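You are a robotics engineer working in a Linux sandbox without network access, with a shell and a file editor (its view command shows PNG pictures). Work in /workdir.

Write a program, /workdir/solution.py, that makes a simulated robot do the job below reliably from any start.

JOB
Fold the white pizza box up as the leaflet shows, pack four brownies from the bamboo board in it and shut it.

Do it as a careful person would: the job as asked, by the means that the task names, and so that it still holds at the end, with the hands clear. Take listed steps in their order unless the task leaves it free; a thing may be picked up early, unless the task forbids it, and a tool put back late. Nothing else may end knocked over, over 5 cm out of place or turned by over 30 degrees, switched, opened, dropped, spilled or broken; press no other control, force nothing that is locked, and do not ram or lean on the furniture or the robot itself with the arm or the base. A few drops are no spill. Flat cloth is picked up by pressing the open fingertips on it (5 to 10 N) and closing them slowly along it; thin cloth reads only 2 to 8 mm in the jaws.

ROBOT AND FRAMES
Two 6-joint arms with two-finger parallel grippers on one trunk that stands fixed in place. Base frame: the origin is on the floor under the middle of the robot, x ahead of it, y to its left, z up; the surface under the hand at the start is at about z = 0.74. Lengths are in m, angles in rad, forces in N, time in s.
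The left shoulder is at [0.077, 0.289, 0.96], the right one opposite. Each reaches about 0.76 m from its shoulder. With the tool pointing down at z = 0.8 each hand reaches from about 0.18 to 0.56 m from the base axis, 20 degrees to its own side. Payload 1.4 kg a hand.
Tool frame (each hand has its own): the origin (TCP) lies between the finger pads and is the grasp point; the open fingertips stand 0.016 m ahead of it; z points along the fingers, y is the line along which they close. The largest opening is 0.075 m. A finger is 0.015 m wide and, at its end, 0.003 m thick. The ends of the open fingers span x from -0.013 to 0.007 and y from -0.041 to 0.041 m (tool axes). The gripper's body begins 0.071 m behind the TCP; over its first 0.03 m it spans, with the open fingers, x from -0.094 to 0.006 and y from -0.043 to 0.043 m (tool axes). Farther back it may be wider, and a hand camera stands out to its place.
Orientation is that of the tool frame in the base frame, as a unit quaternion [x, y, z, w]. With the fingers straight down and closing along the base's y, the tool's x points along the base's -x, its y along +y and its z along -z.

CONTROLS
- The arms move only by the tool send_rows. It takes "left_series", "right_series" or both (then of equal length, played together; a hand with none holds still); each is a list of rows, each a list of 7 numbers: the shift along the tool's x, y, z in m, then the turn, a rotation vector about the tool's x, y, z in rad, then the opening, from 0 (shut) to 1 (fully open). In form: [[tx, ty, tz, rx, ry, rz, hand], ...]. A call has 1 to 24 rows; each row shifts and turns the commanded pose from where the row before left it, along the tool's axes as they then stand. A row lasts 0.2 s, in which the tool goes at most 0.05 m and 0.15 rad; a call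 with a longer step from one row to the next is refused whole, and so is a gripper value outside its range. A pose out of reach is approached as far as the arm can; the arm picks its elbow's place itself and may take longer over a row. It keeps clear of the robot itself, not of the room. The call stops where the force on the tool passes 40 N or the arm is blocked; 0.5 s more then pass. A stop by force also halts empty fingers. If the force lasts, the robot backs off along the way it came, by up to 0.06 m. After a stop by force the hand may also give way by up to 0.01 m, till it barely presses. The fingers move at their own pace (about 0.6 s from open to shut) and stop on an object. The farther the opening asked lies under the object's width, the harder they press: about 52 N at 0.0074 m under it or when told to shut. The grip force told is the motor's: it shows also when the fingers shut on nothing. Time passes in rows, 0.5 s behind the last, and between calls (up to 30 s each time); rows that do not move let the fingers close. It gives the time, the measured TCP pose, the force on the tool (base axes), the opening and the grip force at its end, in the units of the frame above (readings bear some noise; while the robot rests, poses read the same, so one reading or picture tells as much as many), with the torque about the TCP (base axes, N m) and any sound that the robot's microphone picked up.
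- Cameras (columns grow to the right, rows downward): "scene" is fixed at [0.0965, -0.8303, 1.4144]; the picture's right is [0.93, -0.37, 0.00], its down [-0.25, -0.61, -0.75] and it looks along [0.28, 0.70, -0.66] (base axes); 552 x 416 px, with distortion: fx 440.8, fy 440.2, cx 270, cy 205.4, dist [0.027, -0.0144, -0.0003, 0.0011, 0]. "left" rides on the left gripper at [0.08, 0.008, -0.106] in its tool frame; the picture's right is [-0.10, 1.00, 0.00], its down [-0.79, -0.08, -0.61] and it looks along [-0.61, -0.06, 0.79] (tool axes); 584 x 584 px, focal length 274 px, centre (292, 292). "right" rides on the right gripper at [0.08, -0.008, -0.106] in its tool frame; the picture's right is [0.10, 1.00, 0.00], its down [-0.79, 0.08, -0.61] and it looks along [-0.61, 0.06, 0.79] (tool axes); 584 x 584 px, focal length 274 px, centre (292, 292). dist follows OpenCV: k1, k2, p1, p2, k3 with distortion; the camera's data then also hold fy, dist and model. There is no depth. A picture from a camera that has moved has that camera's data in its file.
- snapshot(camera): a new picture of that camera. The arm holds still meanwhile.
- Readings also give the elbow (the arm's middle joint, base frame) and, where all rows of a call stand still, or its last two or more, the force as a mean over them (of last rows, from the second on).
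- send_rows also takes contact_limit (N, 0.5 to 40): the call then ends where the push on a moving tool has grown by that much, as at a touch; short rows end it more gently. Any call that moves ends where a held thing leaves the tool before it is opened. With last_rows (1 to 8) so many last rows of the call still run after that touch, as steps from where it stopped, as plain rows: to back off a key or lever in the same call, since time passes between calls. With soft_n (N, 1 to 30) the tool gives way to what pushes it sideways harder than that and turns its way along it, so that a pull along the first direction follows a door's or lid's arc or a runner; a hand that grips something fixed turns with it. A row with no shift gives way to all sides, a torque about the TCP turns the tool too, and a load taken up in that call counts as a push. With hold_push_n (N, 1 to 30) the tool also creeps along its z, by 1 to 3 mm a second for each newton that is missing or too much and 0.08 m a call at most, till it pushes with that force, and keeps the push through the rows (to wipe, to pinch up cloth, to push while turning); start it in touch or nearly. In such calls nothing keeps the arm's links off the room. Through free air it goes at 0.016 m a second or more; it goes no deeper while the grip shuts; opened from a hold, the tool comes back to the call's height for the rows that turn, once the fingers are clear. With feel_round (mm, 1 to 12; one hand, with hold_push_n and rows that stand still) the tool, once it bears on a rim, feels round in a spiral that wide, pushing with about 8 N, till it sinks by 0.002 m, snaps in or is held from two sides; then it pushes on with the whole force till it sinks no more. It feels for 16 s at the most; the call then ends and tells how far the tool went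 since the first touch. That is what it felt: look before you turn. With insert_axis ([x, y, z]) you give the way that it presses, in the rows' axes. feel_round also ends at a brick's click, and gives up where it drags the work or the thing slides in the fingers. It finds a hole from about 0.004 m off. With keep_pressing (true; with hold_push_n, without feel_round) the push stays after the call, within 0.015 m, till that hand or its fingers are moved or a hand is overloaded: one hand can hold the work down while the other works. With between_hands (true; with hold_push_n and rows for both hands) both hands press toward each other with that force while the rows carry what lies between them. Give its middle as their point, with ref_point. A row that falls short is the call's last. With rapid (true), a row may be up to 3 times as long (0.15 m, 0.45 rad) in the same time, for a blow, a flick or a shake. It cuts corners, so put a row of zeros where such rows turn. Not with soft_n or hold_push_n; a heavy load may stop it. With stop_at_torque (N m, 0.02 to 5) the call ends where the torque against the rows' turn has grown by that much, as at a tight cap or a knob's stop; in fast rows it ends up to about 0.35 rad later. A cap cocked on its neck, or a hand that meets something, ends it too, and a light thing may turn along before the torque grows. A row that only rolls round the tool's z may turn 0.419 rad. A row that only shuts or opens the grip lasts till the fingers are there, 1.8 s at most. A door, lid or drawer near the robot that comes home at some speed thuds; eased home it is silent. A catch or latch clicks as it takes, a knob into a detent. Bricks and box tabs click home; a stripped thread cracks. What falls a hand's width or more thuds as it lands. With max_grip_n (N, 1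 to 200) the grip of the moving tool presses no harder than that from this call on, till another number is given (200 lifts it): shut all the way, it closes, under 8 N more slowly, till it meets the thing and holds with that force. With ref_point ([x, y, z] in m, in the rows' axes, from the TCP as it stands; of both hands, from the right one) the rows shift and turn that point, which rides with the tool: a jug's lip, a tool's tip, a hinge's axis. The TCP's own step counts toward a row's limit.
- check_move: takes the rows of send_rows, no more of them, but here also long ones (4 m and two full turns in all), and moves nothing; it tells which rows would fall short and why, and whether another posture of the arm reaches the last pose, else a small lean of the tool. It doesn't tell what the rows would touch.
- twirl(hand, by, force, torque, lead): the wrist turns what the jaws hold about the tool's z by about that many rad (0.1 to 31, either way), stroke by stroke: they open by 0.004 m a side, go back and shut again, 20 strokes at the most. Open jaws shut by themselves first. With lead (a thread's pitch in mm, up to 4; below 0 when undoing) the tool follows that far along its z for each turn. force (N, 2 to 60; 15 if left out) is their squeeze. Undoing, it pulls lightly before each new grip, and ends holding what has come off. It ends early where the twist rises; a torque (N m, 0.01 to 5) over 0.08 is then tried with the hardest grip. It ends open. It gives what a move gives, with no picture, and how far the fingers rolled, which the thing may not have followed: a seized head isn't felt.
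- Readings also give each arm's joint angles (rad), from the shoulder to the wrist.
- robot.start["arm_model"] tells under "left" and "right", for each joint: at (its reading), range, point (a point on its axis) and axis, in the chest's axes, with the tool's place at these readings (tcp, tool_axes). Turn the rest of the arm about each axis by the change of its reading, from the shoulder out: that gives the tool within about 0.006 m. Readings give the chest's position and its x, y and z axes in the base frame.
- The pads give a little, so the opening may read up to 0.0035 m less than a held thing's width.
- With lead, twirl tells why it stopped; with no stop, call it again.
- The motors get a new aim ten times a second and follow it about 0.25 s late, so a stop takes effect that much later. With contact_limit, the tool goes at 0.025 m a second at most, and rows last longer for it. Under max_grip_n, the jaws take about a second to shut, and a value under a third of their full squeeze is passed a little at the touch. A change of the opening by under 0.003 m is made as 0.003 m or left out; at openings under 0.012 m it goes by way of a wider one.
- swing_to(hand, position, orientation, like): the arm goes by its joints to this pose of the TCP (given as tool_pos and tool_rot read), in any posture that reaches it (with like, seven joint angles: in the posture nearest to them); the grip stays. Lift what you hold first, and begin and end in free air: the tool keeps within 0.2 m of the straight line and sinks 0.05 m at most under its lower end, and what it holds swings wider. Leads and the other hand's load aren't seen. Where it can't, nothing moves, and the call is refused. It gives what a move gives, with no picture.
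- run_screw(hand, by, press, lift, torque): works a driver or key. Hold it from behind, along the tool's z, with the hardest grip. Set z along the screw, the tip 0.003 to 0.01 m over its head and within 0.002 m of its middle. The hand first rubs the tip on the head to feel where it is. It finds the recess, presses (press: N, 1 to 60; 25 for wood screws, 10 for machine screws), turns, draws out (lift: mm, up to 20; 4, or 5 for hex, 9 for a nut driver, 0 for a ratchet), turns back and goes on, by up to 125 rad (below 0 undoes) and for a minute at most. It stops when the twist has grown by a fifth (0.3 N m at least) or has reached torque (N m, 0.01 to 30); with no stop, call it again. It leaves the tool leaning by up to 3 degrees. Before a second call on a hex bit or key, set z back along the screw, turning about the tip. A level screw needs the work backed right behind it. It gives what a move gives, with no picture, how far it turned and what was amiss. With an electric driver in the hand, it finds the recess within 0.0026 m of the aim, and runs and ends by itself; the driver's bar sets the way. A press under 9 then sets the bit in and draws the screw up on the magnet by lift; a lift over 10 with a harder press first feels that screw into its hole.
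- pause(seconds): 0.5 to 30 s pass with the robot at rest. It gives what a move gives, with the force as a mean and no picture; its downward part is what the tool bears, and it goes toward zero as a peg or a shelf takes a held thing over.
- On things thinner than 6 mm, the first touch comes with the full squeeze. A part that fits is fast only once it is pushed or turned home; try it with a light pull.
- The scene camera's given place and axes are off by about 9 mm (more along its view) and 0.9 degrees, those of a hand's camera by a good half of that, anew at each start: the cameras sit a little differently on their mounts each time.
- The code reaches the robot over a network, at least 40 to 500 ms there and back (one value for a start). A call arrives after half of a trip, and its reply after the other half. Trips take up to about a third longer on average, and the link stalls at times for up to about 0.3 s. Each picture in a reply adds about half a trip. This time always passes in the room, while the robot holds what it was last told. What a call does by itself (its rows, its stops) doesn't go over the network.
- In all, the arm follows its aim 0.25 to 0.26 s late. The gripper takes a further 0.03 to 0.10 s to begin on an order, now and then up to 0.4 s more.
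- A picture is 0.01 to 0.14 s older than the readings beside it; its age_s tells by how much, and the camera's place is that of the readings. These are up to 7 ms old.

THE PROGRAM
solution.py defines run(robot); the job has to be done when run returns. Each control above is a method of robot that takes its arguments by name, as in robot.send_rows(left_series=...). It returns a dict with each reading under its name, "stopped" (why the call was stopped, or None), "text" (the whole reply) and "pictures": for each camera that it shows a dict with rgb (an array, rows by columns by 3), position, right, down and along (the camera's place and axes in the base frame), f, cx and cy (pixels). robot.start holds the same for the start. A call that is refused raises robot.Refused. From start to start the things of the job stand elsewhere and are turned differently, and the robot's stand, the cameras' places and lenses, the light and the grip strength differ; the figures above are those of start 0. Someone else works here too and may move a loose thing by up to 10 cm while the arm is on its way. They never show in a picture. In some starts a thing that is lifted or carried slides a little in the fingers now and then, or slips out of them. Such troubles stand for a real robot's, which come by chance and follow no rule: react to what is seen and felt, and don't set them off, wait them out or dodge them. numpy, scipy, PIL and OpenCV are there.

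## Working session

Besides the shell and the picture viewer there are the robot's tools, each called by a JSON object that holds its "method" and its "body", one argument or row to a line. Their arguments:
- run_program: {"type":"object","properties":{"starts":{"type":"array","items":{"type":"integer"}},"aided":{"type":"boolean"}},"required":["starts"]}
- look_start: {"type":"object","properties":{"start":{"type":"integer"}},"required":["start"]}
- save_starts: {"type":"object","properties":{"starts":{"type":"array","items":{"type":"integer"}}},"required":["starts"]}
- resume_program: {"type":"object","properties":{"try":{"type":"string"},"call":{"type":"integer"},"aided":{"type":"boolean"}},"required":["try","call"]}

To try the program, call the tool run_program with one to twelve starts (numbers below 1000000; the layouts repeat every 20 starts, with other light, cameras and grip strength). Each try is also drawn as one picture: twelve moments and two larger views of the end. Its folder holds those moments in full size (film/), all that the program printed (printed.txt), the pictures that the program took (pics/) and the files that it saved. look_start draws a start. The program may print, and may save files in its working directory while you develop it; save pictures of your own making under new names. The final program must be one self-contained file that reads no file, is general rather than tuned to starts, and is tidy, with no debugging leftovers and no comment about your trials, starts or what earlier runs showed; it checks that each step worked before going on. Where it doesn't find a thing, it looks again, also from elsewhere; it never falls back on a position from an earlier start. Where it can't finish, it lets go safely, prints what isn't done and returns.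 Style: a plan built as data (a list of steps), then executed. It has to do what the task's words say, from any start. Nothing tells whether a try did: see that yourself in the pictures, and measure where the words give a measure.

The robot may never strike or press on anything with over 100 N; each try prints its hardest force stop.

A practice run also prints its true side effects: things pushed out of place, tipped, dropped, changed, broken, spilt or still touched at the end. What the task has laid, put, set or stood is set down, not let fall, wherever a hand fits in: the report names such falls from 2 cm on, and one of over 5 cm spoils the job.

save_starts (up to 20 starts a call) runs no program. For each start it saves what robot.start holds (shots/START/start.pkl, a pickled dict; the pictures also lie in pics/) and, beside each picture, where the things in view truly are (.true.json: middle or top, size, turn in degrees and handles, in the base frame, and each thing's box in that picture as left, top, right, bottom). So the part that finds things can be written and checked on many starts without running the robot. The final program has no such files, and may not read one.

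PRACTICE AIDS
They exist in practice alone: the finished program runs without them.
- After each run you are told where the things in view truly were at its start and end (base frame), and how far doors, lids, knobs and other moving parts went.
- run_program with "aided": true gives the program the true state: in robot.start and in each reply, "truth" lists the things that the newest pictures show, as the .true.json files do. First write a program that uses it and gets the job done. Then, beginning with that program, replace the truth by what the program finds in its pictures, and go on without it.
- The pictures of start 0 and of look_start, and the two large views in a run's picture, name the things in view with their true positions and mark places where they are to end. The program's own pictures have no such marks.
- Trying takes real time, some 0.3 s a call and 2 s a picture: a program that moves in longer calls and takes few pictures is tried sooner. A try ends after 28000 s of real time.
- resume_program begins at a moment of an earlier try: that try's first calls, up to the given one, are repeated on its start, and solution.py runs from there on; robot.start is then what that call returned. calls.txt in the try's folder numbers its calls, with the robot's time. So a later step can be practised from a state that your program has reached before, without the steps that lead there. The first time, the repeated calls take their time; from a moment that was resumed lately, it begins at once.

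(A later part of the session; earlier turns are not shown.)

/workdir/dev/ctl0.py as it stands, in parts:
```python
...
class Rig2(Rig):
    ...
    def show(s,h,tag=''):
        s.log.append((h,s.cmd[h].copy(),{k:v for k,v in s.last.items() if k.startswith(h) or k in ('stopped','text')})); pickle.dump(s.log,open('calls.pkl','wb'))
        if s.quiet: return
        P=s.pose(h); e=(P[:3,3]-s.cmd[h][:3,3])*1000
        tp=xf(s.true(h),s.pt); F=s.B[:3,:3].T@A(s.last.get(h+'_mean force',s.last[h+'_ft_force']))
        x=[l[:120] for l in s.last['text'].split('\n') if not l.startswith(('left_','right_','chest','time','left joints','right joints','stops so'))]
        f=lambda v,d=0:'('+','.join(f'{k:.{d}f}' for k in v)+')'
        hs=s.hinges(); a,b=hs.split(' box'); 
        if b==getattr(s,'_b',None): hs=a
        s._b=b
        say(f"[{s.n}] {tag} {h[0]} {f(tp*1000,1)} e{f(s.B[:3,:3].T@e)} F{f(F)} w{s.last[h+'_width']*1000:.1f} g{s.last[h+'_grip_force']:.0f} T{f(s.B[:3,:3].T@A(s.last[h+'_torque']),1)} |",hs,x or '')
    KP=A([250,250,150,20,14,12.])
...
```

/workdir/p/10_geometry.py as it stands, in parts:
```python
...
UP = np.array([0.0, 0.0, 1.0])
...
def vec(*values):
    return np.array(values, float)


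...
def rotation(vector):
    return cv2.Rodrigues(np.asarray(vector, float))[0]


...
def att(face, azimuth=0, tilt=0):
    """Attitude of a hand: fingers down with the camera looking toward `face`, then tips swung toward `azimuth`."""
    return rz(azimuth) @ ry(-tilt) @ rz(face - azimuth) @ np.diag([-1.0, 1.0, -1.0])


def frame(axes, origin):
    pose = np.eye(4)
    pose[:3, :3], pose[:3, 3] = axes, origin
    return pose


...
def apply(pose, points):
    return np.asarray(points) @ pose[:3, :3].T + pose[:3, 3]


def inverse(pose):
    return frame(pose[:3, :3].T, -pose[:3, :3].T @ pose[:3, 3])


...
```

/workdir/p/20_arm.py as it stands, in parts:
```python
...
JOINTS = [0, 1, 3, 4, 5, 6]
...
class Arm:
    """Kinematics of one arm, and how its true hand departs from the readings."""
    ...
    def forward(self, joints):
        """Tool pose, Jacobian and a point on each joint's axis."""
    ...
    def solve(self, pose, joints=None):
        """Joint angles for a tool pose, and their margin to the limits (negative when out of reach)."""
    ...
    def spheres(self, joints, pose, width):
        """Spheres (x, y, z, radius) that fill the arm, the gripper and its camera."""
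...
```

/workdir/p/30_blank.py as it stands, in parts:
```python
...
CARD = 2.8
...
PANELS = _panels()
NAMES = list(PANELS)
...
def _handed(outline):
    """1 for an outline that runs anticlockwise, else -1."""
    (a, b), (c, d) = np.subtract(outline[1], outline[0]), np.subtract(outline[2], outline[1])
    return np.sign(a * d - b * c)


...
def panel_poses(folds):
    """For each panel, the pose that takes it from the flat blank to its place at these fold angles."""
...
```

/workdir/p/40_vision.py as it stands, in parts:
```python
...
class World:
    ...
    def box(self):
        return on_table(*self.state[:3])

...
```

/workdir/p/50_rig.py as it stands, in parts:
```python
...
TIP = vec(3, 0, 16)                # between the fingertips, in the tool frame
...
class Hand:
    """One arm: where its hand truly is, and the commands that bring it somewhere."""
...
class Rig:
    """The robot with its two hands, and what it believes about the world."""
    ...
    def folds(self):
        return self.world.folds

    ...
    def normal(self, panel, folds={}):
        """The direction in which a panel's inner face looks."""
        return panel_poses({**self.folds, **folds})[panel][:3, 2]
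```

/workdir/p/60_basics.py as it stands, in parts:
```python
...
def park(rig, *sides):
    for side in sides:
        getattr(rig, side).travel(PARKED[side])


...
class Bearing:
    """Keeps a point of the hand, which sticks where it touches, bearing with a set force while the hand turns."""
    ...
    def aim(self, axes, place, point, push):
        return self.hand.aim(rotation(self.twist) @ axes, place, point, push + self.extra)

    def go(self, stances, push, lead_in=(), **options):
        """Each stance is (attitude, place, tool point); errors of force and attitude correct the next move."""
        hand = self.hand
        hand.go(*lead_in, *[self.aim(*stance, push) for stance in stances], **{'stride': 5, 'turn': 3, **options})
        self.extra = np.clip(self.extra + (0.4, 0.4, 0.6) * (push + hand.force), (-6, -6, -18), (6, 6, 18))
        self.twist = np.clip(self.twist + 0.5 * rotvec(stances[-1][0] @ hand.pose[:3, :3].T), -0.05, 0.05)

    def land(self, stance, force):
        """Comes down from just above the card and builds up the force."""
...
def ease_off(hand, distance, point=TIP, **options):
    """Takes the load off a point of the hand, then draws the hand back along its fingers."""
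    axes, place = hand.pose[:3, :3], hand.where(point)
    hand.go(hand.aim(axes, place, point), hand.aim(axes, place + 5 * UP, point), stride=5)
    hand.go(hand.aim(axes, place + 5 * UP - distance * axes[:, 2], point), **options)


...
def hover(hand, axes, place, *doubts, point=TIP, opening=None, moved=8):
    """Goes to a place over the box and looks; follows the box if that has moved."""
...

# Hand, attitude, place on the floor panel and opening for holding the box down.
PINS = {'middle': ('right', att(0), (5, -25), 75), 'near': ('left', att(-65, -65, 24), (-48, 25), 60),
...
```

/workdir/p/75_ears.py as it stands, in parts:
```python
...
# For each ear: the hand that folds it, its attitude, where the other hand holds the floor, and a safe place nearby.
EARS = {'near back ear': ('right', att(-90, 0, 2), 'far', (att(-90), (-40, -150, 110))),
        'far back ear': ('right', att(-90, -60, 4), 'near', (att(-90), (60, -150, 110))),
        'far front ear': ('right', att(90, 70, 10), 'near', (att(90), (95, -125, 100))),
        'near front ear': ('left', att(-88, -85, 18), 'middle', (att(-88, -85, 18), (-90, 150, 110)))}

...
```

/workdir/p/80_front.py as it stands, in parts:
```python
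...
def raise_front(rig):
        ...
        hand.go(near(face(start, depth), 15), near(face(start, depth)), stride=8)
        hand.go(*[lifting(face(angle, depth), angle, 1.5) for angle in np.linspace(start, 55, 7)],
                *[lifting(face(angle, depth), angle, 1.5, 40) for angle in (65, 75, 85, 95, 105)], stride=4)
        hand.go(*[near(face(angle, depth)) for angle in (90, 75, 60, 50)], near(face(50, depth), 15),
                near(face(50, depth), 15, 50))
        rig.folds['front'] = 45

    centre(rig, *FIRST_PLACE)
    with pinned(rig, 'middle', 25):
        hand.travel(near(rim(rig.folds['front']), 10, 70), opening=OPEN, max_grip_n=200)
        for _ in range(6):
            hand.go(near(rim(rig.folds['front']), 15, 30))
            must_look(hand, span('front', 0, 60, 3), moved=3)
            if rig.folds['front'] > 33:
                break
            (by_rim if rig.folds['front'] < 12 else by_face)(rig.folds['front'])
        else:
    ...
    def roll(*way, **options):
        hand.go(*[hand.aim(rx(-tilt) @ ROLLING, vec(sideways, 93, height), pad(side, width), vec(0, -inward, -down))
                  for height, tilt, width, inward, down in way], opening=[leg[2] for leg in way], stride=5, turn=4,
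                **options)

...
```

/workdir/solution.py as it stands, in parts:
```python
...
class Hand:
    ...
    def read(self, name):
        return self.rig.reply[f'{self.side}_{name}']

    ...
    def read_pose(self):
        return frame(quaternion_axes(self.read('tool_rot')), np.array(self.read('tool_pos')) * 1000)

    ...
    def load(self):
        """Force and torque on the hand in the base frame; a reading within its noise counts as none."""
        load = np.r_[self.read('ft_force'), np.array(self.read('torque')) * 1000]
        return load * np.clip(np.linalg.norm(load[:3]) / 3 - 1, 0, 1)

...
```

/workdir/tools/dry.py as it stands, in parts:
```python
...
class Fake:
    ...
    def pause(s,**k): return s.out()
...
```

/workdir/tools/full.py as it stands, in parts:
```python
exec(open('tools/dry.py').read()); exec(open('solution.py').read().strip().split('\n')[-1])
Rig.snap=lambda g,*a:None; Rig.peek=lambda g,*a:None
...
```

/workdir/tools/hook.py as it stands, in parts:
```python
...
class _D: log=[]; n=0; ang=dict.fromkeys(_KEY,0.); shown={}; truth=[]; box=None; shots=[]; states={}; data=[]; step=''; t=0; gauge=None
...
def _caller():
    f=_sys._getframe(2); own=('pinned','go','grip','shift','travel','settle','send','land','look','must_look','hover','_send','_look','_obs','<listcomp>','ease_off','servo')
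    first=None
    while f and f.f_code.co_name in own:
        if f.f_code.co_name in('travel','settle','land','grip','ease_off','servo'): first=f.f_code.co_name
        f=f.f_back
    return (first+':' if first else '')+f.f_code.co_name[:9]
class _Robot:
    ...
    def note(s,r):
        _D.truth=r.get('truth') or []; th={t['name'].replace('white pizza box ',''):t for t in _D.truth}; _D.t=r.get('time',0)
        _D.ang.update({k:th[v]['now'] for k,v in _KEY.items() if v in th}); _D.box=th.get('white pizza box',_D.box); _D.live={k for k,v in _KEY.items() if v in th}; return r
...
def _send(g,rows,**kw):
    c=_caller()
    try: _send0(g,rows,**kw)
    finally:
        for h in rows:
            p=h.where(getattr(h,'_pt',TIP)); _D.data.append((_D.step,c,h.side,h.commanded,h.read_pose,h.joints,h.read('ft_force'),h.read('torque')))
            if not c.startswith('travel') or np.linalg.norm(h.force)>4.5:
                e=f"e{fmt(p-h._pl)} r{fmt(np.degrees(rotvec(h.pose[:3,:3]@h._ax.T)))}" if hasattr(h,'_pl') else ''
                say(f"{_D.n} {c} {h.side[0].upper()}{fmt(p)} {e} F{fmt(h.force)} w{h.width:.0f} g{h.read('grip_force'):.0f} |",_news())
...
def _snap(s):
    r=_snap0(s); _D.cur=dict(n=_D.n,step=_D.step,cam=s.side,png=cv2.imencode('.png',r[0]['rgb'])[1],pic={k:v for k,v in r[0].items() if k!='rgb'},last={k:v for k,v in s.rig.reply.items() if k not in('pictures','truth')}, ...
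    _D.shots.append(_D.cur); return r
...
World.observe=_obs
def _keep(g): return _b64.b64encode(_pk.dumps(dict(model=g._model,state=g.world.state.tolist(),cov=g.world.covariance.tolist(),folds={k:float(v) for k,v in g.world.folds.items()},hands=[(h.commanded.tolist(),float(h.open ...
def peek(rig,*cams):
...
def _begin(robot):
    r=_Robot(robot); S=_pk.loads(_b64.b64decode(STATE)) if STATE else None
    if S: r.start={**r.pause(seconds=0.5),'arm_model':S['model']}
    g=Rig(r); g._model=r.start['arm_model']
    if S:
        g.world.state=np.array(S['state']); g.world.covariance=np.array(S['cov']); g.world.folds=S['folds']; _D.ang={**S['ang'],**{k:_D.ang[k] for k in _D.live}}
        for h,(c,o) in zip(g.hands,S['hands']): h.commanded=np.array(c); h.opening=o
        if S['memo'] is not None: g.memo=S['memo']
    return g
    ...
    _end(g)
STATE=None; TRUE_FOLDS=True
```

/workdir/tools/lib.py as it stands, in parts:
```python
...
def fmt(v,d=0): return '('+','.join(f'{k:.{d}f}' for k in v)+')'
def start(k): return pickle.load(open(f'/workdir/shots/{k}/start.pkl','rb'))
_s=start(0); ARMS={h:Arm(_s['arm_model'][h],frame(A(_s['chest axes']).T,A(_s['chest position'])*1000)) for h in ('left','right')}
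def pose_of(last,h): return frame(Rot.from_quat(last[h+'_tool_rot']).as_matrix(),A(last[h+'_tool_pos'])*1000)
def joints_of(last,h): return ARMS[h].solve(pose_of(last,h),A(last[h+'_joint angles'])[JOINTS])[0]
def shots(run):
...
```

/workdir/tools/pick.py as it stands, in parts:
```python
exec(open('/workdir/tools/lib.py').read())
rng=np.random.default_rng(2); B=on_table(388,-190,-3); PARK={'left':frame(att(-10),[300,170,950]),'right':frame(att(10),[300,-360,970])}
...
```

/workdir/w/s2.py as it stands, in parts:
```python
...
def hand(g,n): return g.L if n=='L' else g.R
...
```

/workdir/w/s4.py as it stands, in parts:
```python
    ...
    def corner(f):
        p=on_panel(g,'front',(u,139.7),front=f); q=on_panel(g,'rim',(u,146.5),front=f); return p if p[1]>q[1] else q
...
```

```bash
cd /workdir; cat > b <<'E'
#!/bin/bash
# ./b "STEPS expr" [run:n | run:stepname-prefix ...]
cd /workdir; cat p/*.py tools/hook.py tools/extra.py > solution.py
STEPS="$1"; shift
[ -n "$1" ] && python3 - "$@" <<'Q'
import sys,pickle,glob,re
out=[]
for arg in sys.argv[1:]:
    r,n=arg.split(':'); r=r.replace('_','_start') if 'start' not in r else r
    d=sorted(glob.glob(f'runs/{r}')+glob.glob(f'runs/{r}_*'))[0]; S=pickle.load(open(d+'/states.pkl','rb'))
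    if not n.isdigit(): n=[re.search(r'@(\d+)',l)[1] for l in open(d+'/log.txt') if l.startswith('== '+n)][0]
    n=int(n); last=int(open(d+'/calls.txt').read().strip().split('\n')[-1].split()[0])
    out.append(S[n]); print('resume',d[5:],last-S['n']+n)
open('solution.py','a').write(f'STATE={out!r}\n')
Q
[ -n "$STEPS" ] && echo "STEPS=[$STEPS]" >> solution.py; python3 -m py_compile solution.py
E
python3 - <<'E'
s=open('/workdir/tools/hook.py').read()
s=s.replace("""    r=_Robot(robot); S=_pk.loads(_b64.b64decode(STATE)) if STATE else None
    if S: r.start={**r.pause(seconds=0.5),'arm_model':S['model']}
""","""    r=_Robot(robot); S=None
    if STATE:
        now=r.pause(seconds=0.5)
        S=min((_pk.loads(_b64.b64decode(k)) for k in STATE),key=lambda S:sum(np.abs(np.array(c)[:3,3]-np.array(now[h+'_tool_pos'])*1000).sum() for h,c in zip(('left','right'),S.get('reads') or [c for c,o in S['hands']])))
        r.start={**now,'arm_model':S['model']}
""").replace("ang=_D.ang,memo=","reads=[h.read_pose.tolist() for h in g.hands],ang=_D.ang,memo=")
s=s.replace("_D.t=r.get('time',0)","_D.t=r.get('time',_D.t)")
s=s.replace("own=('pinned',","own=('play','roll','pinned',")
s=s.replace("if not c.startswith('travel') or np.linalg.norm(h.force)>4.5:","if (not c.startswith(('travel','land','ease_off','settle')) or VERBOSE or c.startswith('travel') and np.linalg.norm(h.force)>6):")
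s=s.replace("TRUE_FOLDS=True","TRUE_FOLDS=True; VERBOSE=False")
open('/workdir/tools/hook.py','w').write(s)
E
./b "(fold_ear,'near back ear'),(fold_ear,'far back ear'),(fold_ear,'far front ear'),(fold_ear,'near front ear'),(curl_inner_wall,),(raise_front,),(lock_front,)" 057_8:end 057_1:end 057_3:end
```

```text
resume 057_start8 163
resume 057_start1 165
resume 057_start3 166
```

{"method": "resume_program", "body": {
  "try": "057_start8",
  "call": 163,
  "aided": true
}}

```text
start 8: the program ran to its end; ended at 400 s after 48 calls; force stops 0; side effects: bake box is still touched; bake box left back ear is still touched; picture: runs/058_start8/film.png
truly, at the start (base frame, m): white pizza box middle [0.376, -0.173, 0.741], turned -176.0 degrees; brownie middle [0.345, 0.077, 0.762], turned -82.0 degrees; white pizza box inside top [0.376, -0.175, 0.743], turned -176.0 degrees; brownie middle [0.415, 0.176, 0.762], turned -84.0 degrees; brownie middle [0.331, 0.161, 0.762], turned -75.0 degrees; brownie middle [0.43, 0.091, 0.762], turned -77.0 degrees; white pizza box front wall middle [0.368, -0.058, 0.741], turned to -0.0 degrees (shut 90.0, open 0.0); white pizza box right front ear middle [0.258, -0.064, 0.741], turned to -0.0 degrees (shut 90.0, open 0.0); white pizza box wall top middle [0.366, -0.031, 0.741], turned to -0.0 degrees (shut 90.0, open 0.0); white pizza box right side middle [0.266, -0.181, 0.741], turned to 0.0 degrees (shut 90.0, open 0.0); white pizza box inner wall middle [0.364, -0.004, 0.741], turned to 0.0 degrees (shut 90.0, open 0.0); bamboo board middle [0.381, 0.126, 0.746], turned -79.0 degrees; white pizza box left front ear middle [0.478, -0.048, 0.741], turned to -0.0 degrees (shut 90.0, open 0.0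); white pizza box left side middle [0.487, -0.166, 0.741], turned to 0.0 degrees (shut 90.0, open 0.0); white pizza box back wall middle [0.384, -0.289, 0.741], turned to -0.0 degrees (shut 90.0, open 0.0); white pizza box right back ear middle [0.274, -0.296, 0.741], turned to 0.0 degrees (shut 90.0, open 0.0)
truly, at the end (base frame, m): white pizza box middle [0.389, -0.203, 0.741], turned -178.0 degrees; brownie middle [0.345, 0.077, 0.762], turned -82.0 degrees; white pizza box inside top [0.389, -0.205, 0.743], turned -178.0 degrees; brownie middle [0.415, 0.176, 0.762], turned -84.0 degrees; brownie middle [0.331, 0.161, 0.762], turned -75.0 degrees; brownie middle [0.43, 0.091, 0.762], turned -77.0 degrees; white pizza box left back ear middle [0.459, -0.294, 0.772], turned to 79.7 degrees (shut 90.0, open 0.0); white pizza box right side middle [0.288, -0.206, 0.761], turned to 54.0 degrees (shut 90.0, open 0.0); white pizza box back wall middle [0.393, -0.319, 0.741], turned to 0.0 degrees (shut 90.0, open 0.0); white pizza box right front ear middle [0.284, -0.089, 0.761], turned to -0.0 degrees (shut 90.0, open 0.0); white pizza box front wall middle [0.385, -0.087, 0.742], turned to 0.0 degrees (shut 90.0, open 0.0); white pizza box left side middle [0.482, -0.2, 0.765], turned to 74.5 degrees (shut 90.0, open 0.0); white pizza box right back ear middle [0.313, -0.293, 0.777], turned to 92.3 degrees (shut 90.0, open 0.0); white pizza box wall top middle [0.384, -0.06, 0.742], turned to -0.0 degrees (shut 90.0, open 0.0); white pizza box lid middle [0.397, -0.429, 0.741], turned to -0.0 degrees (shut 90.0, open 0.0); white pizza box left lid wing middle [0.497, -0.429, 0.742], turned to 0.2 degrees (shut 90.0, open 0.0)
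truly, parts that move: white pizza box front wall turns from 90 (shut) to 0 (open) degrees: -0 at the start, -0 to 0.3 on the way, 0 at the end; white pizza box right front ear turns from 90 (shut) to 0 (open) degrees: -0 at the start, -0 to -0 on the way, -0 at the end; white pizza box wall top turns from 90 (shut) to 0 (open) degrees: -0 at the start, -0 to -0 on the way, -0 at the end; white pizza box right side turns from 90 (shut) to 0 (open) degrees: 0 at the start, 0 to 106.6 on the way, 54 at the end; white pizza box inner wall turns from 90 (shut) to 0 (open) degrees: 0 at the start, 0 to 0 on the way, 0 at the end; white pizza box left front ear turns from 90 (shut) to 0 (open) degrees: -0 at the start, -0 to 0.2 on the way, 0.2 at the end; white pizza box left side turns from 90 (shut) to 0 (open) degrees: 0 at the start, 0 to 104.4 on the way, 74.5 at the end; white pizza box back wall turns from 90 (shut) to 0 (open) degrees: -0 at the start, -0.4 to 0.7 on the way, 0 at the end
```

```bash
cd /workdir; cut -c1-150 runs/058_start8/log.txt
```

```text
== fold_ear near back ear @1 t300
3 look R 226/232 s1 d(0,-1,-0) sd(0.9,0.9,0.2)  | F=55 N=56 box=(371,-197)4
7 slide R(4,-27,3) e(-3,0,0) r(1,1,1) F(-2,5,15) w75 g0 | F=54 box=(379,-207)3
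8 slide R(15,-22,3) e(0,1,0) r(0,0,-0) F(-3,-3,13) w75 g0 | box=(388,-203)2
12 look R 219/227 s3 d(1,1,3) sd(0.9,0.9,0.2)  | box=(389,-203)2
15 look L 207/212 s1 d(1,0,0) sd(1.1,0.8,0.2)  | 
21 look R 161/161 s0 d(1,-1,-0) sd(1.0,1.0,0.2)  | 
22 sweep R(-115,-127,40) e(-1,-2,1) r(0,0,-0) F(0,1,2) w39 g0 | 
23 sweep R(-73,-75,56) e(-1,-4,0) r(-1,1,0) F(-1,-1,0) w39 g0 | N=61 Nb=113
24 sweep R(-80,-103,110) e(0,-1,1) r(0,1,-0) F(1,0,-1) w39 g0 | N=52 Nb=57
25 look R 149/154 s0 d(0,-1,0) sd(1.2,1.0,0.2)  | 
26 crease R(-92,-111,58) e(0,-1,2) r(0,0,-0) F(-1,-1,0) w30 g0 | 
27 crease R(-91,-58,28) e(-2,-3,2) r(-1,1,-0) F(-2,0,-0) w48 g1 | N=55 Nb=138
28 crease R(-101,-52,27) e(-2,-2,1) r(0,1,-0) F(1,-1,1) w28 g0 | N=56 Nb=161
29 grip:crease R(-99,-51,29) e(0,-1,3) r(0,1,-0) F(-2,-2,9) w15 g12 | N=66 Nb=172
30 crease R(-80,-93,116) e(-2,0,1) r(0,0,-0) F(-1,1,-1) w55 g0 | N=54 Nb=92
31 look R 187/188 s0 d(-1,0,0) sd(1.1,1.0,0.2)  | 
== fold_ear far back ear @35 t375
38 look L 148/150 s3 d(-1,3,0) sd(1.2,0.9,0.2)  | 
45 look R 138/139 s1 d(-1,-3,0) sd(1.0,1.0,0.2)  | 
46 sweep R(115,-124,40) e(0,1,2) r(0,0,0) F(0,0,1) w39 g0 | 
   ! right hand out of reach, approached as far as the arm can: row 15 (row 15: the arm would meet the other arm; short by 0.005 m and 0.0 rad)
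47 sweep R(81,-94,59) e(9,-24,2) r(-1,-1,-0) F(0,0,2) w40 g0 | F=74 Fb=80
SETBACK a pose was out of reach
== end @47 t400
    
```

```bash
cd /workdir; cat tools/dry.py | head -50; mv tools/dry.py old/dry_old.py; cat > tools/dry.py <<'E'
exec(open('/workdir/tools/lib.py').read())
def gap(a,b):
    d=np.linalg.norm(a[:,None,:3]-b[None,:,:3],axis=2)-a[:,None,3]-b[None,:,3]; i=np.unravel_index(d.argmin(),d.shape); return d[i],i
def panel_gap(sp,poses,names):
    out={}
    for n in names:
        p=apply(inverse(poses[n]),sp[:,:3]); c=A(PANELS[n][3]); nm=(np.roll(c,-1,0)-c)[:,::-1]*(1,-1)*_handed(c); nm=nm/np.linalg.norm(nm,axis=1)[:,None]
        o=np.maximum((p[:,:2]@nm.T-(c*nm).sum(1)).max(1),0); out[n]=(np.hypot(o,p[:,2]-1.4)-1.4-sp[:,3])
    return out
class Fake:
    def __init__(s,k=0):
        s.start={k:v for k,v in start(k).items() if k!='pictures'}; s.P={h:pose_of(s.start,h) for h in ARMS}; s.q={h:joints_of(s.start,h) for h in ARMS}; s.w={h:75. for h in ARMS}; s.worst={}; s.n=0; s.trace=[]; s.sp={}
        for h in ARMS: s.upd(h)
    def upd(s,h):
        s.q[h],m=ARMS[h].solve(s.P[h],s.q[h]); s.sp[h]=ARMS[h].spheres(s.q[h],s.P[h],s.w[h]); return m
    def note(s,k,v,x=''):
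        if v<s.worst.get(k,(1e9,))[0]: s.worst[k]=(round(float(v)),s.who,x)
    def reply(s):
        r={'text':'','stopped':None}
        for h in ARMS:
            q=np.zeros(7); q[JOINTS]=s.q[h]; r.update({h+'_tool_pos':s.P[h][:3,3]/1000,h+'_tool_rot':Rot.from_matrix(s.P[h][:3,:3]).as_quat(),h+'_joint angles':q,h+'_width':s.w[h]/1000,h+'_ft_force':np.zeros(3),h+'_torque':np.zeros(3),h+'_grip_force':0})
        return r
    def send_rows(s,left_series=None,right_series=None,**kw):
        f=sys._getframe(1)
        while f.f_code.co_name in('send','go','travel','grip','shift','play','roll','settle','<listcomp>'): f=f.f_back
        s.who=f'{f.f_code.co_name}:{f.f_lineno}'; s.n+=1
        for i in range(len(left_series or right_series)):
            for h,S in (('left',left_series),('right',right_series)):
                if S is None: continue
                r=A(S[i]); assert np.linalg.norm(r[:3])<=0.05 and np.linalg.norm(r[3:6])<=0.15,(s.who,r)
                s.P[h]=s.P[h]@frame(rotation(r[3:6]),r[:3]*1000); s.w[h]=r[6]*75; m=s.upd(h); sp=s.sp[h]
                s.note('joint '+h[0],np.degrees(m),fmt(np.degrees(s.q[h]))); big=sp[sp[:,3]>16]; s.note('table '+h[0],(big[:,2]-big[:,3]-740).min())
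                k=sp[:39]; s.note('platform '+h[0],(np.hypot(np.maximum(k[:,0]-180,0),np.maximum(k[:,2]-890,0))-k[:,3]).min())
                k=sp; s.note('leaflet '+h[0],(620+0.3*(k[:,2]-740)-k[:,0]-k[:,3]).min())
            g,i=gap(s.sp['left'],s.sp['right']); s.note('arms',g,(int(i[0]),int(i[1]))); s.trace.append((s.who,{h:s.P[h] for h in ARMS},dict(s.w),dict(s.sp)))
        return s.reply()
    def pause(s,seconds): return s.reply()
class _M: found=sought=100; seen=lambda s,n:100
Hand.look=lambda s,*a,**k:_M()
Arm.command=lambda s,p,e,f:p
Arm.true_pose=lambda s,q,e,l=0:s.forward(q)[0]
Bearing.land=lambda s,st,f:s.hand.go(s.hand.aim(*st))
Bearing.go=lambda s,sts,push,lead_in=(),**o:s.hand.go(*[s.hand.aim(*st) for st in sts],**{'stride':5,'turn':3,**o})
def rig_at(x,y,yaw=0,**folds):
    g=Rig(Fake()); g.world.state[:3]=x,y,yaw; g.folds.update({k.replace('_',' '):v for k,v in folds.items()}); park(g,'left','right'); g.robot.worst={}; g.robot.trace=[]; return g
def trial(g,fn,*a,lim=15):
    g.robot.worst={}; g.robot.trace=[]
    try: fn(g,*a)
    except Setback as e: print('SETBACK',e)
    print(fn.__name__,*a,{k:v for k,v in g.robot.worst.items() if v[0]<lim or k=='arms'})
E
cat > tmp/t.py <<'E'
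exec(open('tools/dry.py').read())
g=rig_at(389,-203,2,far_wall=54,near_wall=54)
for e in EARS: trial(g,fold_ear,e)
g.folds.update(rim=25,inner=25)
trial(g,curl_inner_wall); trial(g,raise_front); g.world.state[:3]=380,-155,0; trial(g,lock_front)
D=pickle.load(open('runs/058_start8/data.pkl','rb')); l=[d for d in D if d[2]=='left'][-1]; r=D[-1]
print(gap(ARMS['left'].spheres(l[5],l[4],60),ARMS['right'].spheres(r[5],r[4],40)),gap(ARMS['left'].spheres(ARMS['left'].solve(l[3])[0],l[3],60),ARMS['right'].spheres(r[5],r[4],40)))
E
python3 tmp/t.py
```

```text
"""Dry run: kinematic stand-in for the robot; prints joint margin, hand-hand gap, platform gap per call."""
import glob
for f in ['w/base.py','w/model.py','w/kin.py','w/vis.py','w/ctl.py']+sorted(glob.glob('w/s*.py')): exec(open(f).read())
ARM={h:Arm(MODEL[h],CHEST) for h in ('left','right')}
def say(*a):
    if VERB or a[0] in('unreachable',): print(*a)
VERB=False
def plat(b):
    d=np.c_[np.maximum(b[:,0]-0.18,0),np.maximum(b[:,2]-0.89,0)]; return (np.linalg.norm(d,axis=1)-b[:,3])[b[:,0]>0.1].min()
class Fake:
    def __init__(s,P):
        s.P={k:v.copy() for k,v in P.items()}; s.w={'left':75,'right':75}; s.q={h:ARM[h].ik(P[h])[0] for h in P}; s.start=s.out(); s.reset()
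    def reset(s): s.worst={}
    def out(s):
        o={'time':5,'text':'','stopped':None}
        for h,P in s.P.items():
            o.update({h+'_tool_pos':P[:3,3].copy(),h+'_tool_rot':Rot.from_matrix(P[:3,:3]).as_quat(),h+'_width':s.w[h]/1000,h+'_joint angles':np.insert(s.q[h],2,0),h+'_ft_force':[0,0,13.],h+'_torque':[0,0,0.],h+'_grip_force':0})
        return o
    def pause(s,**k): return s.out()
    def swing_to(s,**k): return s.out()
    def snapshot(s,camera): return dict(s.out(),pictures={camera:None})
    def low(s,k,v,info):
        if v<s.worst.get(k,(9e9,))[0]: s.worst[k]=(round(float(v)),info)
    def send_rows(s,left_series=None,right_series=None,**kw):
        ser={h:r for h,r in (('left',left_series),('right',right_series)) if r}
        for i in range(len(next(iter(ser.values())))):
            for h,r in ser.items():
                s.P[h]=s.P[h]@T(Rot.from_rotvec(r[i][3:6]).as_matrix(),r[i][:3]); s.w[h]=r[i][6]*75
                q,m=ARM[h].ik(s.P[h],s.q[h])
                if m>-8: s.q[h]=q
                s.low(h[0]+'q',np.degrees(m),(s.g.n,'j',int(np.minimum(q-ARM[h].rng[:,0],ARM[h].rng[:,1]-q).argmin())))
                s.low(h[0]+'plat',plat(arm_balls(ARM[h],s.q[h],s.w[h]/1000))*1000,s.g.n)
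            d,ij=gap(*[arm_balls(ARM[h],s.q[h],s.w[h]/1000) for h in ('left','right')]); s.low('gap',d*1000,(s.g.n,*map(int,ij)))
        return s.out()
Hand.look=lambda s,*a,**k:None
Hand.show=lambda s,tag='':None
class _B(dict): pass
def rig(B=(0.385,-0.195,0),ang={},P=None):
    f=Fake(P or PARK); g=Rig(f); f.g=g; g.B=T(rz(B[2]),[B[0],B[1],0.74]); g.ang={k:0 for k in KEY}; g.ang.update(ang); return g
def dry(g,*steps):
    for st in steps:
        g.r.reset()
        try: st[0](g,*st[1:])
        except Stop: print('STOP')
        print(st[0].__name__,*st[1:],g.r.worst)
fold_ear near back ear {'arms': (28, 'sweep:50', (1, 3))}
fold_ear far back ear {'arms': (4, 'sweep:50', (35, 3))}
fold_ear far front ear {'arms': (-7, 'sweep:50', (9, 34))}
fold_ear near front ear {'arms': (-12, 'crease:62', (37, 3))}
curl_inner_wall {'table r': (12, '<lambda>:43', ''), 'arms': (95, 'hover:87', (24, 57))}
raise_front {'arms': (-4, 'by_face:57', (18, 9))}
lock_front {'joint r': (11, 'park:17', '(3,51,63,77,81,66)'), 'arms': (11, 'seat_tabs:164', (22, 5))}
(np.float64(20.316439832672245), (np.int64(59), np.int64(3))) (np.float64(22.916212819717586), (np.int64(59), np.int64(3)))
```

```bash
cd /workdir; cat > tmp/t.py <<'E'
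exec(open('tools/dry.py').read())
from contextlib import nullcontext
pinned=lambda *a:nullcontext()
rng=np.random.default_rng(0)
def search(g,side,folds_list,vr,ur=45,n=2500):
    other='left' if side=='right' else 'right'
    T=[t[3][other] for t in g.robot.trace if not t[0].startswith('park')]; T=np.vstack(T[::3]); T=T[np.unique(np.rint(T/8),axis=0,return_index=True)[1]]
    big=T[:,3]>41; T[big,3]+=12
    PP=[panel_poses({**g.folds,**f}) for f in folds_list]; names=[k for k in NAMES if 'wall' in k or 'ear' in k or k in('rim','inner')]
    def ev(x):
        face,t,u,v,w=x; axes=att(face,face if t>=0 else face+180,abs(t)); P=g.world.box@frame(axes,vec(u,v,2.8)-axes@TIP)
        q,m=ARMS[side].solve(P); m2=ARMS[side].solve(P@frame(np.eye(3),(0,0,-70)))[1]
        if min(m,m2)<0.17: return -99,
        sp=ARMS[side].spheres(q,P,w); k=sp[:39]; pl=(np.hypot(np.maximum(k[:,0]-180,0),np.maximum(k[:,2]-890,0))-k[:,3]).min()
        b=k.copy(); b[:,:3]=apply(inverse(g.world.box),k[:,:3]); pg=min(a.min() for p in PP for a in panel_gap(b,p,names).values())
        sp[sp[:,3]>41,3]+=12; ga=gap(sp,T)[0]
        return min(ga,60)+min(0,pg-8)*4+min(0,pl-15)*4-abs(t)*0.15+w*0.05,round(ga),round(pg),round(pl),round(np.degrees(min(m,m2)))
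    lo=A([-180,-35,-ur,vr[0],50]); hi=A([180,35,ur,vr[1],75]); X=rng.uniform(lo,hi,(300,5)); R=sorted(((ev(x),x) for x in X),key=lambda r:-r[0][0])[:3]
    for e,x in R:
        for i in range(200):
            y=np.clip(x+rng.normal(0,1,5)*(hi-lo)*0.04,lo,hi); f=ev(y)
            if f[0]>e[0]: e,x=f,y
        print('   ',np.rint(x),e[1:])
g=rig_at(385,-205,0,far_wall=54,near_wall=54)
for e,side,vr in (('near back ear','left',(-30,62)),('far back ear','left',(-30,62)),('far front ear','left',(-60,50)),('near front ear','right',(-55,40))):
    trial(g,fold_ear,e); w=PANELS[e][0]; search(g,side,[{e:a,w:b} for a in (0,60,90,120) for b in (54,75)],vr)
g.folds.update(rim=43,inner=43); trial(g,raise_front); search(g,'right',[{'front':a} for a in (0,60,105)],(-30,20),30)
E
time python3 tmp/t.py
```

```text
fold_ear near back ear {'arms': (266, 'crease:63', (21, 3))}
    [-63.  20.  45.  62.  62.] (42, 8, 171, 12)
    [-126.   35.    3.   62.   54.] (33, 21, 152, 14)
    [-62.  20.  45.  62.  56.] (41, 11, 169, 12)
fold_ear far back ear {'arms': (284, 'crease:62', (24, 3))}
    [-36.  35. -45.  62.  59.] (58, 15, 21, 69)
    [-35.  35. -45.  62.  72.] (58, 13, 20, 68)
    [-33.  35. -45.  62.  66.] (57, 15, 17, 68)
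fold_ear far front ear {'arms': (126, 'sweep:52', (24, 35))}
    [-171.  -18.    8.   35.   50.] (-22, 12, 78, 11)
    [-45.  35. -45.   3.  75.] (5, 8, 36, 59)
    [-47.  35. -45.   6.  65.] (6, 9, 39, 60)
fold_ear near front ear {'arms': (89, 'crease:62', (59, 34))}
    [ 20.  -3.  45. -27.  57.] (17, 9, 156, 28)
    [ 18.  -2.  37. -25.  54.] (16, 9, 144, 32)
    [ 19.  -6.  45. -25.  63.] (17, 8, 162, 23)
raise_front {'arms': (177, 'by_face:57', (21, 30))}
    [-26. -11.  -3. -30.  57.] (29, 10, 129, 27)
    [-23. -11.   1. -29.  62.] (28, 9, 131, 26)
    [-32. -14. -14. -30.  62.] (30, 8, 127, 26)
real	0m54.808s
user	0m51.374s
sys	0m3.006s
```

```bash
cd /workdir; python3 - <<'E'
s=open('tmp/t.py').read()
s=s.replace("face,t,u,v,w=x; axes=att(face,face if t>=0 else face+180,abs(t));","face,t,u,v,az=x; w=0; axes=att(face,az,t);")
s=s.replace("lo=A([-180,-35,-ur,vr[0],50]); hi=A([180,35,ur,vr[1],75])","lo=A([-180,0,-ur,vr[0],-180]); hi=A([180,48,ur,vr[1],180])").replace("(300,5)","(600,5)").replace("-abs(t)*0.15","-abs(t)*0.3-0.1*np.hypot(u,v)")
open('tmp/t.py','w').write(s)
E
time python3 tmp/t.py
```

```text
fold_ear near back ear {'arms': (266, 'crease:63', (21, 3))}
    [-21.  31.  26.  36. -93.] (60, 25, 134, 28)
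    [ -14.   32.  -18.   58. -116.] (61, 11, 115, 23)
    [-10.  30.  17.  49. -90.] (61, 23, 117, 47)
fold_ear far back ear {'arms': (284, 'crease:62', (24, 3))}
    [-148.   24.  -23.   29.  -33.] (61, 14, 41, 34)
    [-162.   45.   14.   38.  -79.] (60, 11, 97, 13)
    [-164.   34.   -6.   46.  -76.] (60, 9, 76, 11)
fold_ear far front ear {'arms': (126, 'sweep:52', (24, 35))}
    [ 46.  36. -36. -41. -23.] (21, 8, 22, 10)
    [-92.  43.  -5.  -9. -39.] (28, 9, 59, 55)
    [-92.  39. -37.  13. -44.] (27, 9, 45, 61)
fold_ear near front ear {'arms': (89, 'crease:62', (59, 34))}
    [  4.  27.   3. -52.  81.] (62, 10, 93, 44)
    [47. 29. 45. -6. 94.] (46, 8, 173, 36)
    [ 23.  15.  44. -34. 116.] (48, 8, 164, 25)
raise_front {'arms': (177, 'by_face:57', (21, 30))}
    [-124.   36.    2.  -30.   98.] (62, 10, 118, 12)
    [-14.   0.  30. -30. -44.] (26, 19, 131, 36)
    [-47.  23.   7. -20.  50.] (38, 11, 99, 46)
real	1m14.171s
user	1m9.910s
sys	0m3.653s
```

```bash
cd /workdir; python3 - <<'E'
s=open('tmp/t.py').read()
a=s.index("    lo=A("); b=s.index("g=rig_at")
s=s[:a]+"    for x in C[side]: print('   ',x,ev(x)[1:])\nC={'left':[(-15,32,0,42,-90),(-15,35,-10,45,-80),(-92,41,-20,0,-42),(-92,44,-20,0,-42),(-92,42,-20,20,-42),(-60,40,-20,30,-60),(-40,40,-20,40,-70),(-60,40,0,40,-75)],'right':[(5,27,5,-45,85),(5,32,5,-28,85),(-20,30,5,-28,75),(-47,28,5,-25,55),(-30,35,10,-30,80),(-90,35,0,-28,90)]}\n"+s[b:]
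open('tmp/t2.py','w').write(s)
E
time python3 tmp/t2.py
```

```text
fold_ear near back ear {'arms': (266, 'crease:63', (21, 3))}
    (-15, 32, 0, 42, -90) (48, 29, 102, 51)
    (-15, 35, -10, 45, -80) (45, 18, 80, 59)
    (-92, 41, -20, 0, -42) (-51, -2, 54, 57)
    (-92, 44, -20, 0, -42) (-52, -5, 47, 58)
    (-92, 42, -20, 20, -42) (-50, -3, 52, 61)
    (-60, 40, -20, 30, -60) (-11, -10, 88, 65)
    (-40, 40, -20, 40, -70) (12, -2, 75, 65)
    (-60, 40, 0, 40, -75) (7, 23, 123, 62)
fold_ear far back ear {'arms': (284, 'crease:62', (24, 3))}
    (-15, 32, 0, 42, -90) (-7, 16, 102, 51)
    (-15, 35, -10, 45, -80) (8, 27, 80, 59)
    (-92, 41, -20, 0, -42) (46, 8, 54, 57)
    (-92, 44, -20, 0, -42) (53, 3, 47, 58)
    (-92, 42, -20, 20, -42) (52, 6, 52, 61)
    (-60, 40, -20, 30, -60) (16, 0, 88, 65)
    (-40, 40, -20, 40, -70) (20, 1, 75, 65)
    (-60, 40, 0, 40, -75) (9, 25, 123, 62)
fold_ear far front ear {'arms': (126, 'sweep:52', (24, 35))}
    (-15, 32, 0, 42, -90) (-80, -9, 102, 51)
    (-15, 35, -10, 45, -80) (-81, 7, 80, 59)
    (-92, 41, -20, 0, -42) (26, 8, 54, 57)
    (-92, 44, -20, 0, -42) (27, 3, 47, 58)
    (-92, 42, -20, 20, -42) (13, 6, 52, 61)
    (-60, 40, -20, 30, -60) (-26, 0, 88, 65)
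    (-40, 40, -20, 40, -70) (-50, 1, 75, 65)
    (-60, 40, 0, 40, -75) (-68, 10, 123, 62)
fold_ear near front ear {'arms': (89, 'crease:62', (59, 34))}
    (5, 27, 5, -45, 85) (60, 5, 99, 42)
    (5, 32, 5, -28, 85) (55, 1, 98, 44)
    (-20, 30, 5, -28, 75) (30, 7, 92, 52)
    (-47, 28, 5, -25, 55) (-15, 5, 94, 46)
    (-30, 35, 10, -30, 80) (31, 3, 106, 47)
    (-90, 35, 0, -28, 90) (26, 4, 147, 42)
raise_front {'arms': (177, 'by_face:57', (21, 30))}
    (5, 27, 5, -45, 85) (56, 5, 99, 42)
    (5, 32, 5, -28, 85) (49, 1, 98, 44)
    (-20, 30, 5, -28, 75) (52, 7, 92, 52)
    (-47, 28, 5, -25, 55) (51, 7, 94, 46)
    (-30, 35, 10, -30, 80) (70, 3, 106, 47)
    (-90, 35, 0, -28, 90) (35, 9, 147, 42)
real	0m2.396s
user	0m2.139s
sys	0m0.157s
```

```bash
cd /workdir; python3 - <<'E'
s=open('p/60_basics.py').read()
a=s.index('# Hand, attitude, place on the floor')
s=s[:a]+'''# Hand, attitude and place on the floor panel for holding the box down, each clear of work at another corner.
PINS = {'front': ('left', att(-15, -90, 32), (0, 42)), 'near': ('left', att(-92, -42, 41), (-20, 0)),
        'back': ('right', att(5, 85, 25), (10, -42)), 'middle': ('right', att(-20, 75, 28), (8, -27))}


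@contextmanager
def pinned(rig, name, force=24):
    """Holds the floor panel down with one hand meanwhile."""
    side, axes, spot = PINS[name]
    hand, place = getattr(rig, side), vec(*spot, CARD + 2)
    hover(hand, axes, place + 30 * UP - 50 * axes[:, 2], opening=0)
    Bearing(hand).land((axes, place, TIP), force)
    yield
    ease_off(hand, 0)
    hand.go(hand.aim(axes, place + 40 * UP - 50 * axes[:, 2]))
    park(rig, side)


'''
open('p/60_basics.py','w').write(s)
s=open('p/75_ears.py').read()
s=s.replace("att(-90, 0, 2), 'far'","att(-90, 0, 2), 'front'").replace("att(-88, -85, 18), 'middle'","att(-88, -85, 18), 'back'")
open('p/75_ears.py','w').write(s)
s=open('p/80_front.py').read()
s=s.replace("pinned(rig, 'middle', 25)","pinned(rig, 'middle', 26)")
open('p/80_front.py','w').write(s)
E
cat > tmp/t.py <<'E'
exec(open('tools/dry.py').read())
g=rig_at(389,-203,2,far_wall=54,near_wall=54)
for e in EARS: trial(g,fold_ear,e)
g.folds.update(rim=25,inner=25)
trial(g,curl_inner_wall); trial(g,raise_front)
E
python3 tmp/t.py
./b "(fold_ear,'far back ear'),(fold_ear,'far front ear'),(fold_ear,'near front ear'),(curl_inner_wall,),(raise_front,),(lock_front,)" "058_8:fold_ear far back"
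```

```text
fold_ear near back ear {'arms': (47, 'sweep:50', (5, 3))}
fold_ear far back ear {'arms': (38, 'sweep:50', (35, 5))}
fold_ear far front ear {'arms': (22, 'sweep:50', (9, 9))}
fold_ear near front ear {'arms': (58, 'crease:64', (37, 9))}
curl_inner_wall {'table r': (12, '<lambda>:43', ''), 'arms': (95, 'hover:87', (24, 57))}
raise_front {'arms': (49, 'by_face:57', (17, 9))}
resume 058_start8 198
```

{"method": "resume_program", "body": {
  "try": "058_start8",
  "call": 198,
  "aided": true
}}

```text
start 8: the program ran to its end; ended at 745 s after 178 calls; force stops 0; side effects: none; picture: runs/059_start8/film.png
truly, at the start (base frame, m): white pizza box middle [0.376, -0.173, 0.741], turned -176.0 degrees; brownie middle [0.345, 0.077, 0.762], turned -82.0 degrees; white pizza box inside top [0.376, -0.175, 0.743], turned -176.0 degrees; brownie middle [0.415, 0.176, 0.762], turned -84.0 degrees; brownie middle [0.331, 0.161, 0.762], turned -75.0 degrees; brownie middle [0.43, 0.091, 0.762], turned -77.0 degrees; white pizza box front wall middle [0.368, -0.058, 0.741], turned to -0.0 degrees (shut 90.0, open 0.0); white pizza box right front ear middle [0.258, -0.064, 0.741], turned to -0.0 degrees (shut 90.0, open 0.0); white pizza box wall top middle [0.366, -0.031, 0.741], turned to -0.0 degrees (shut 90.0, open 0.0); white pizza box right side middle [0.266, -0.181, 0.741], turned to 0.0 degrees (shut 90.0, open 0.0); white pizza box inner wall middle [0.364, -0.004, 0.741], turned to 0.0 degrees (shut 90.0, open 0.0); bamboo board middle [0.381, 0.126, 0.746], turned -79.0 degrees; white pizza box left front ear middle [0.478, -0.048, 0.741], turned to -0.0 degrees (shut 90.0, open 0.0); white pizza box left side middle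 [0.487, -0.166, 0.741], turned to 0.0 degrees (shut 90.0, open 0.0); white pizza box back wall middle [0.384, -0.289, 0.741], turned to -0.0 degrees (shut 90.0, open 0.0); white pizza box right back ear middle [0.274, -0.296, 0.741], turned to 0.0 degrees (shut 90.0, open 0.0)
truly, at the end (base frame, m): white pizza box middle [0.404, -0.224, 0.742], turned -173.0 degrees; brownie middle [0.345, 0.077, 0.762], turned -82.0 degrees; white pizza box inside top [0.404, -0.226, 0.743], turned -173.0 degrees; brownie middle [0.415, 0.176, 0.762], turned -84.0 degrees; brownie middle [0.331, 0.161, 0.762], turned -75.0 degrees; brownie middle [0.43, 0.091, 0.762], turned -77.0 degrees; white pizza box right front ear middle [0.316, -0.147, 0.778], turned to 90.7 degrees (shut 90.0, open 0.0); white pizza box wall top middle [0.385, -0.082, 0.742], turned to 3.1 degrees (shut 90.0, open 0.0); white pizza box inner wall middle [0.382, -0.057, 0.749], turned to 13.5 degrees (shut 90.0, open 0.0); white pizza box front wall middle [0.389, -0.109, 0.742], turned to -0.1 degrees (shut 90.0, open 0.0); white pizza box left front ear middle [0.468, -0.129, 0.778], turned to 93.7 degrees (shut 90.0, open 0.0); white pizza box right side middle [0.304, -0.237, 0.761], turned to 53.2 degrees (shut 90.0, open 0.0); white pizza box left side middle [0.503, -0.211, 0.761], turned to 54.9 degrees (shut 90.0, open 0.0); bamboo board middle [0.381, 0.126, 0.746], turned -79.0 degrees; white pizza box right back ear middle [0.337, -0.321, 0.777], turned to 91.5 degrees (shut 90.0, open 0.0); white pizza box left back ear middle [0.493, -0.304, 0.777], turned to 84.2 degrees (shut 90.0, open 0.0)
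truly, parts that move: white pizza box front wall turns from 90 (shut) to 0 (open) degrees: -0 at the start, -3.1 to 4.1 on the way, -0.1 at the end; white pizza box right front ear turns from 90 (shut) to 0 (open) degrees: -0 at the start, -0 to 172 on the way, 90.7 at the end; white pizza box wall top turns from 90 (shut) to 0 (open) degrees: -0 at the start, -0.8 to 17.7 on the way, 3.1 at the end; white pizza box right side turns from 90 (shut) to 0 (open) degrees: 0 at the start, 0 to 71.1 on the way, 53.2 at the end; white pizza box inner wall turns from 90 (shut) to 0 (open) degrees: 0 at the start, 0 to 87.8 on the way, 13.5 at the end; white pizza box left front ear turns from 90 (shut) to 0 (open) degrees: -0 at the start, -0 to 172 on the way, 93.7 at the end; white pizza box left side turns from 90 (shut) to 0 (open) degrees: 0 at the start, 0 to 87.9 on the way, 54.9 at the end; white pizza box back wall turns from 90 (shut) to 0 (open) degrees: -0 at the start, -0.1 to 0.1 on the way, -0.1 at the end
```

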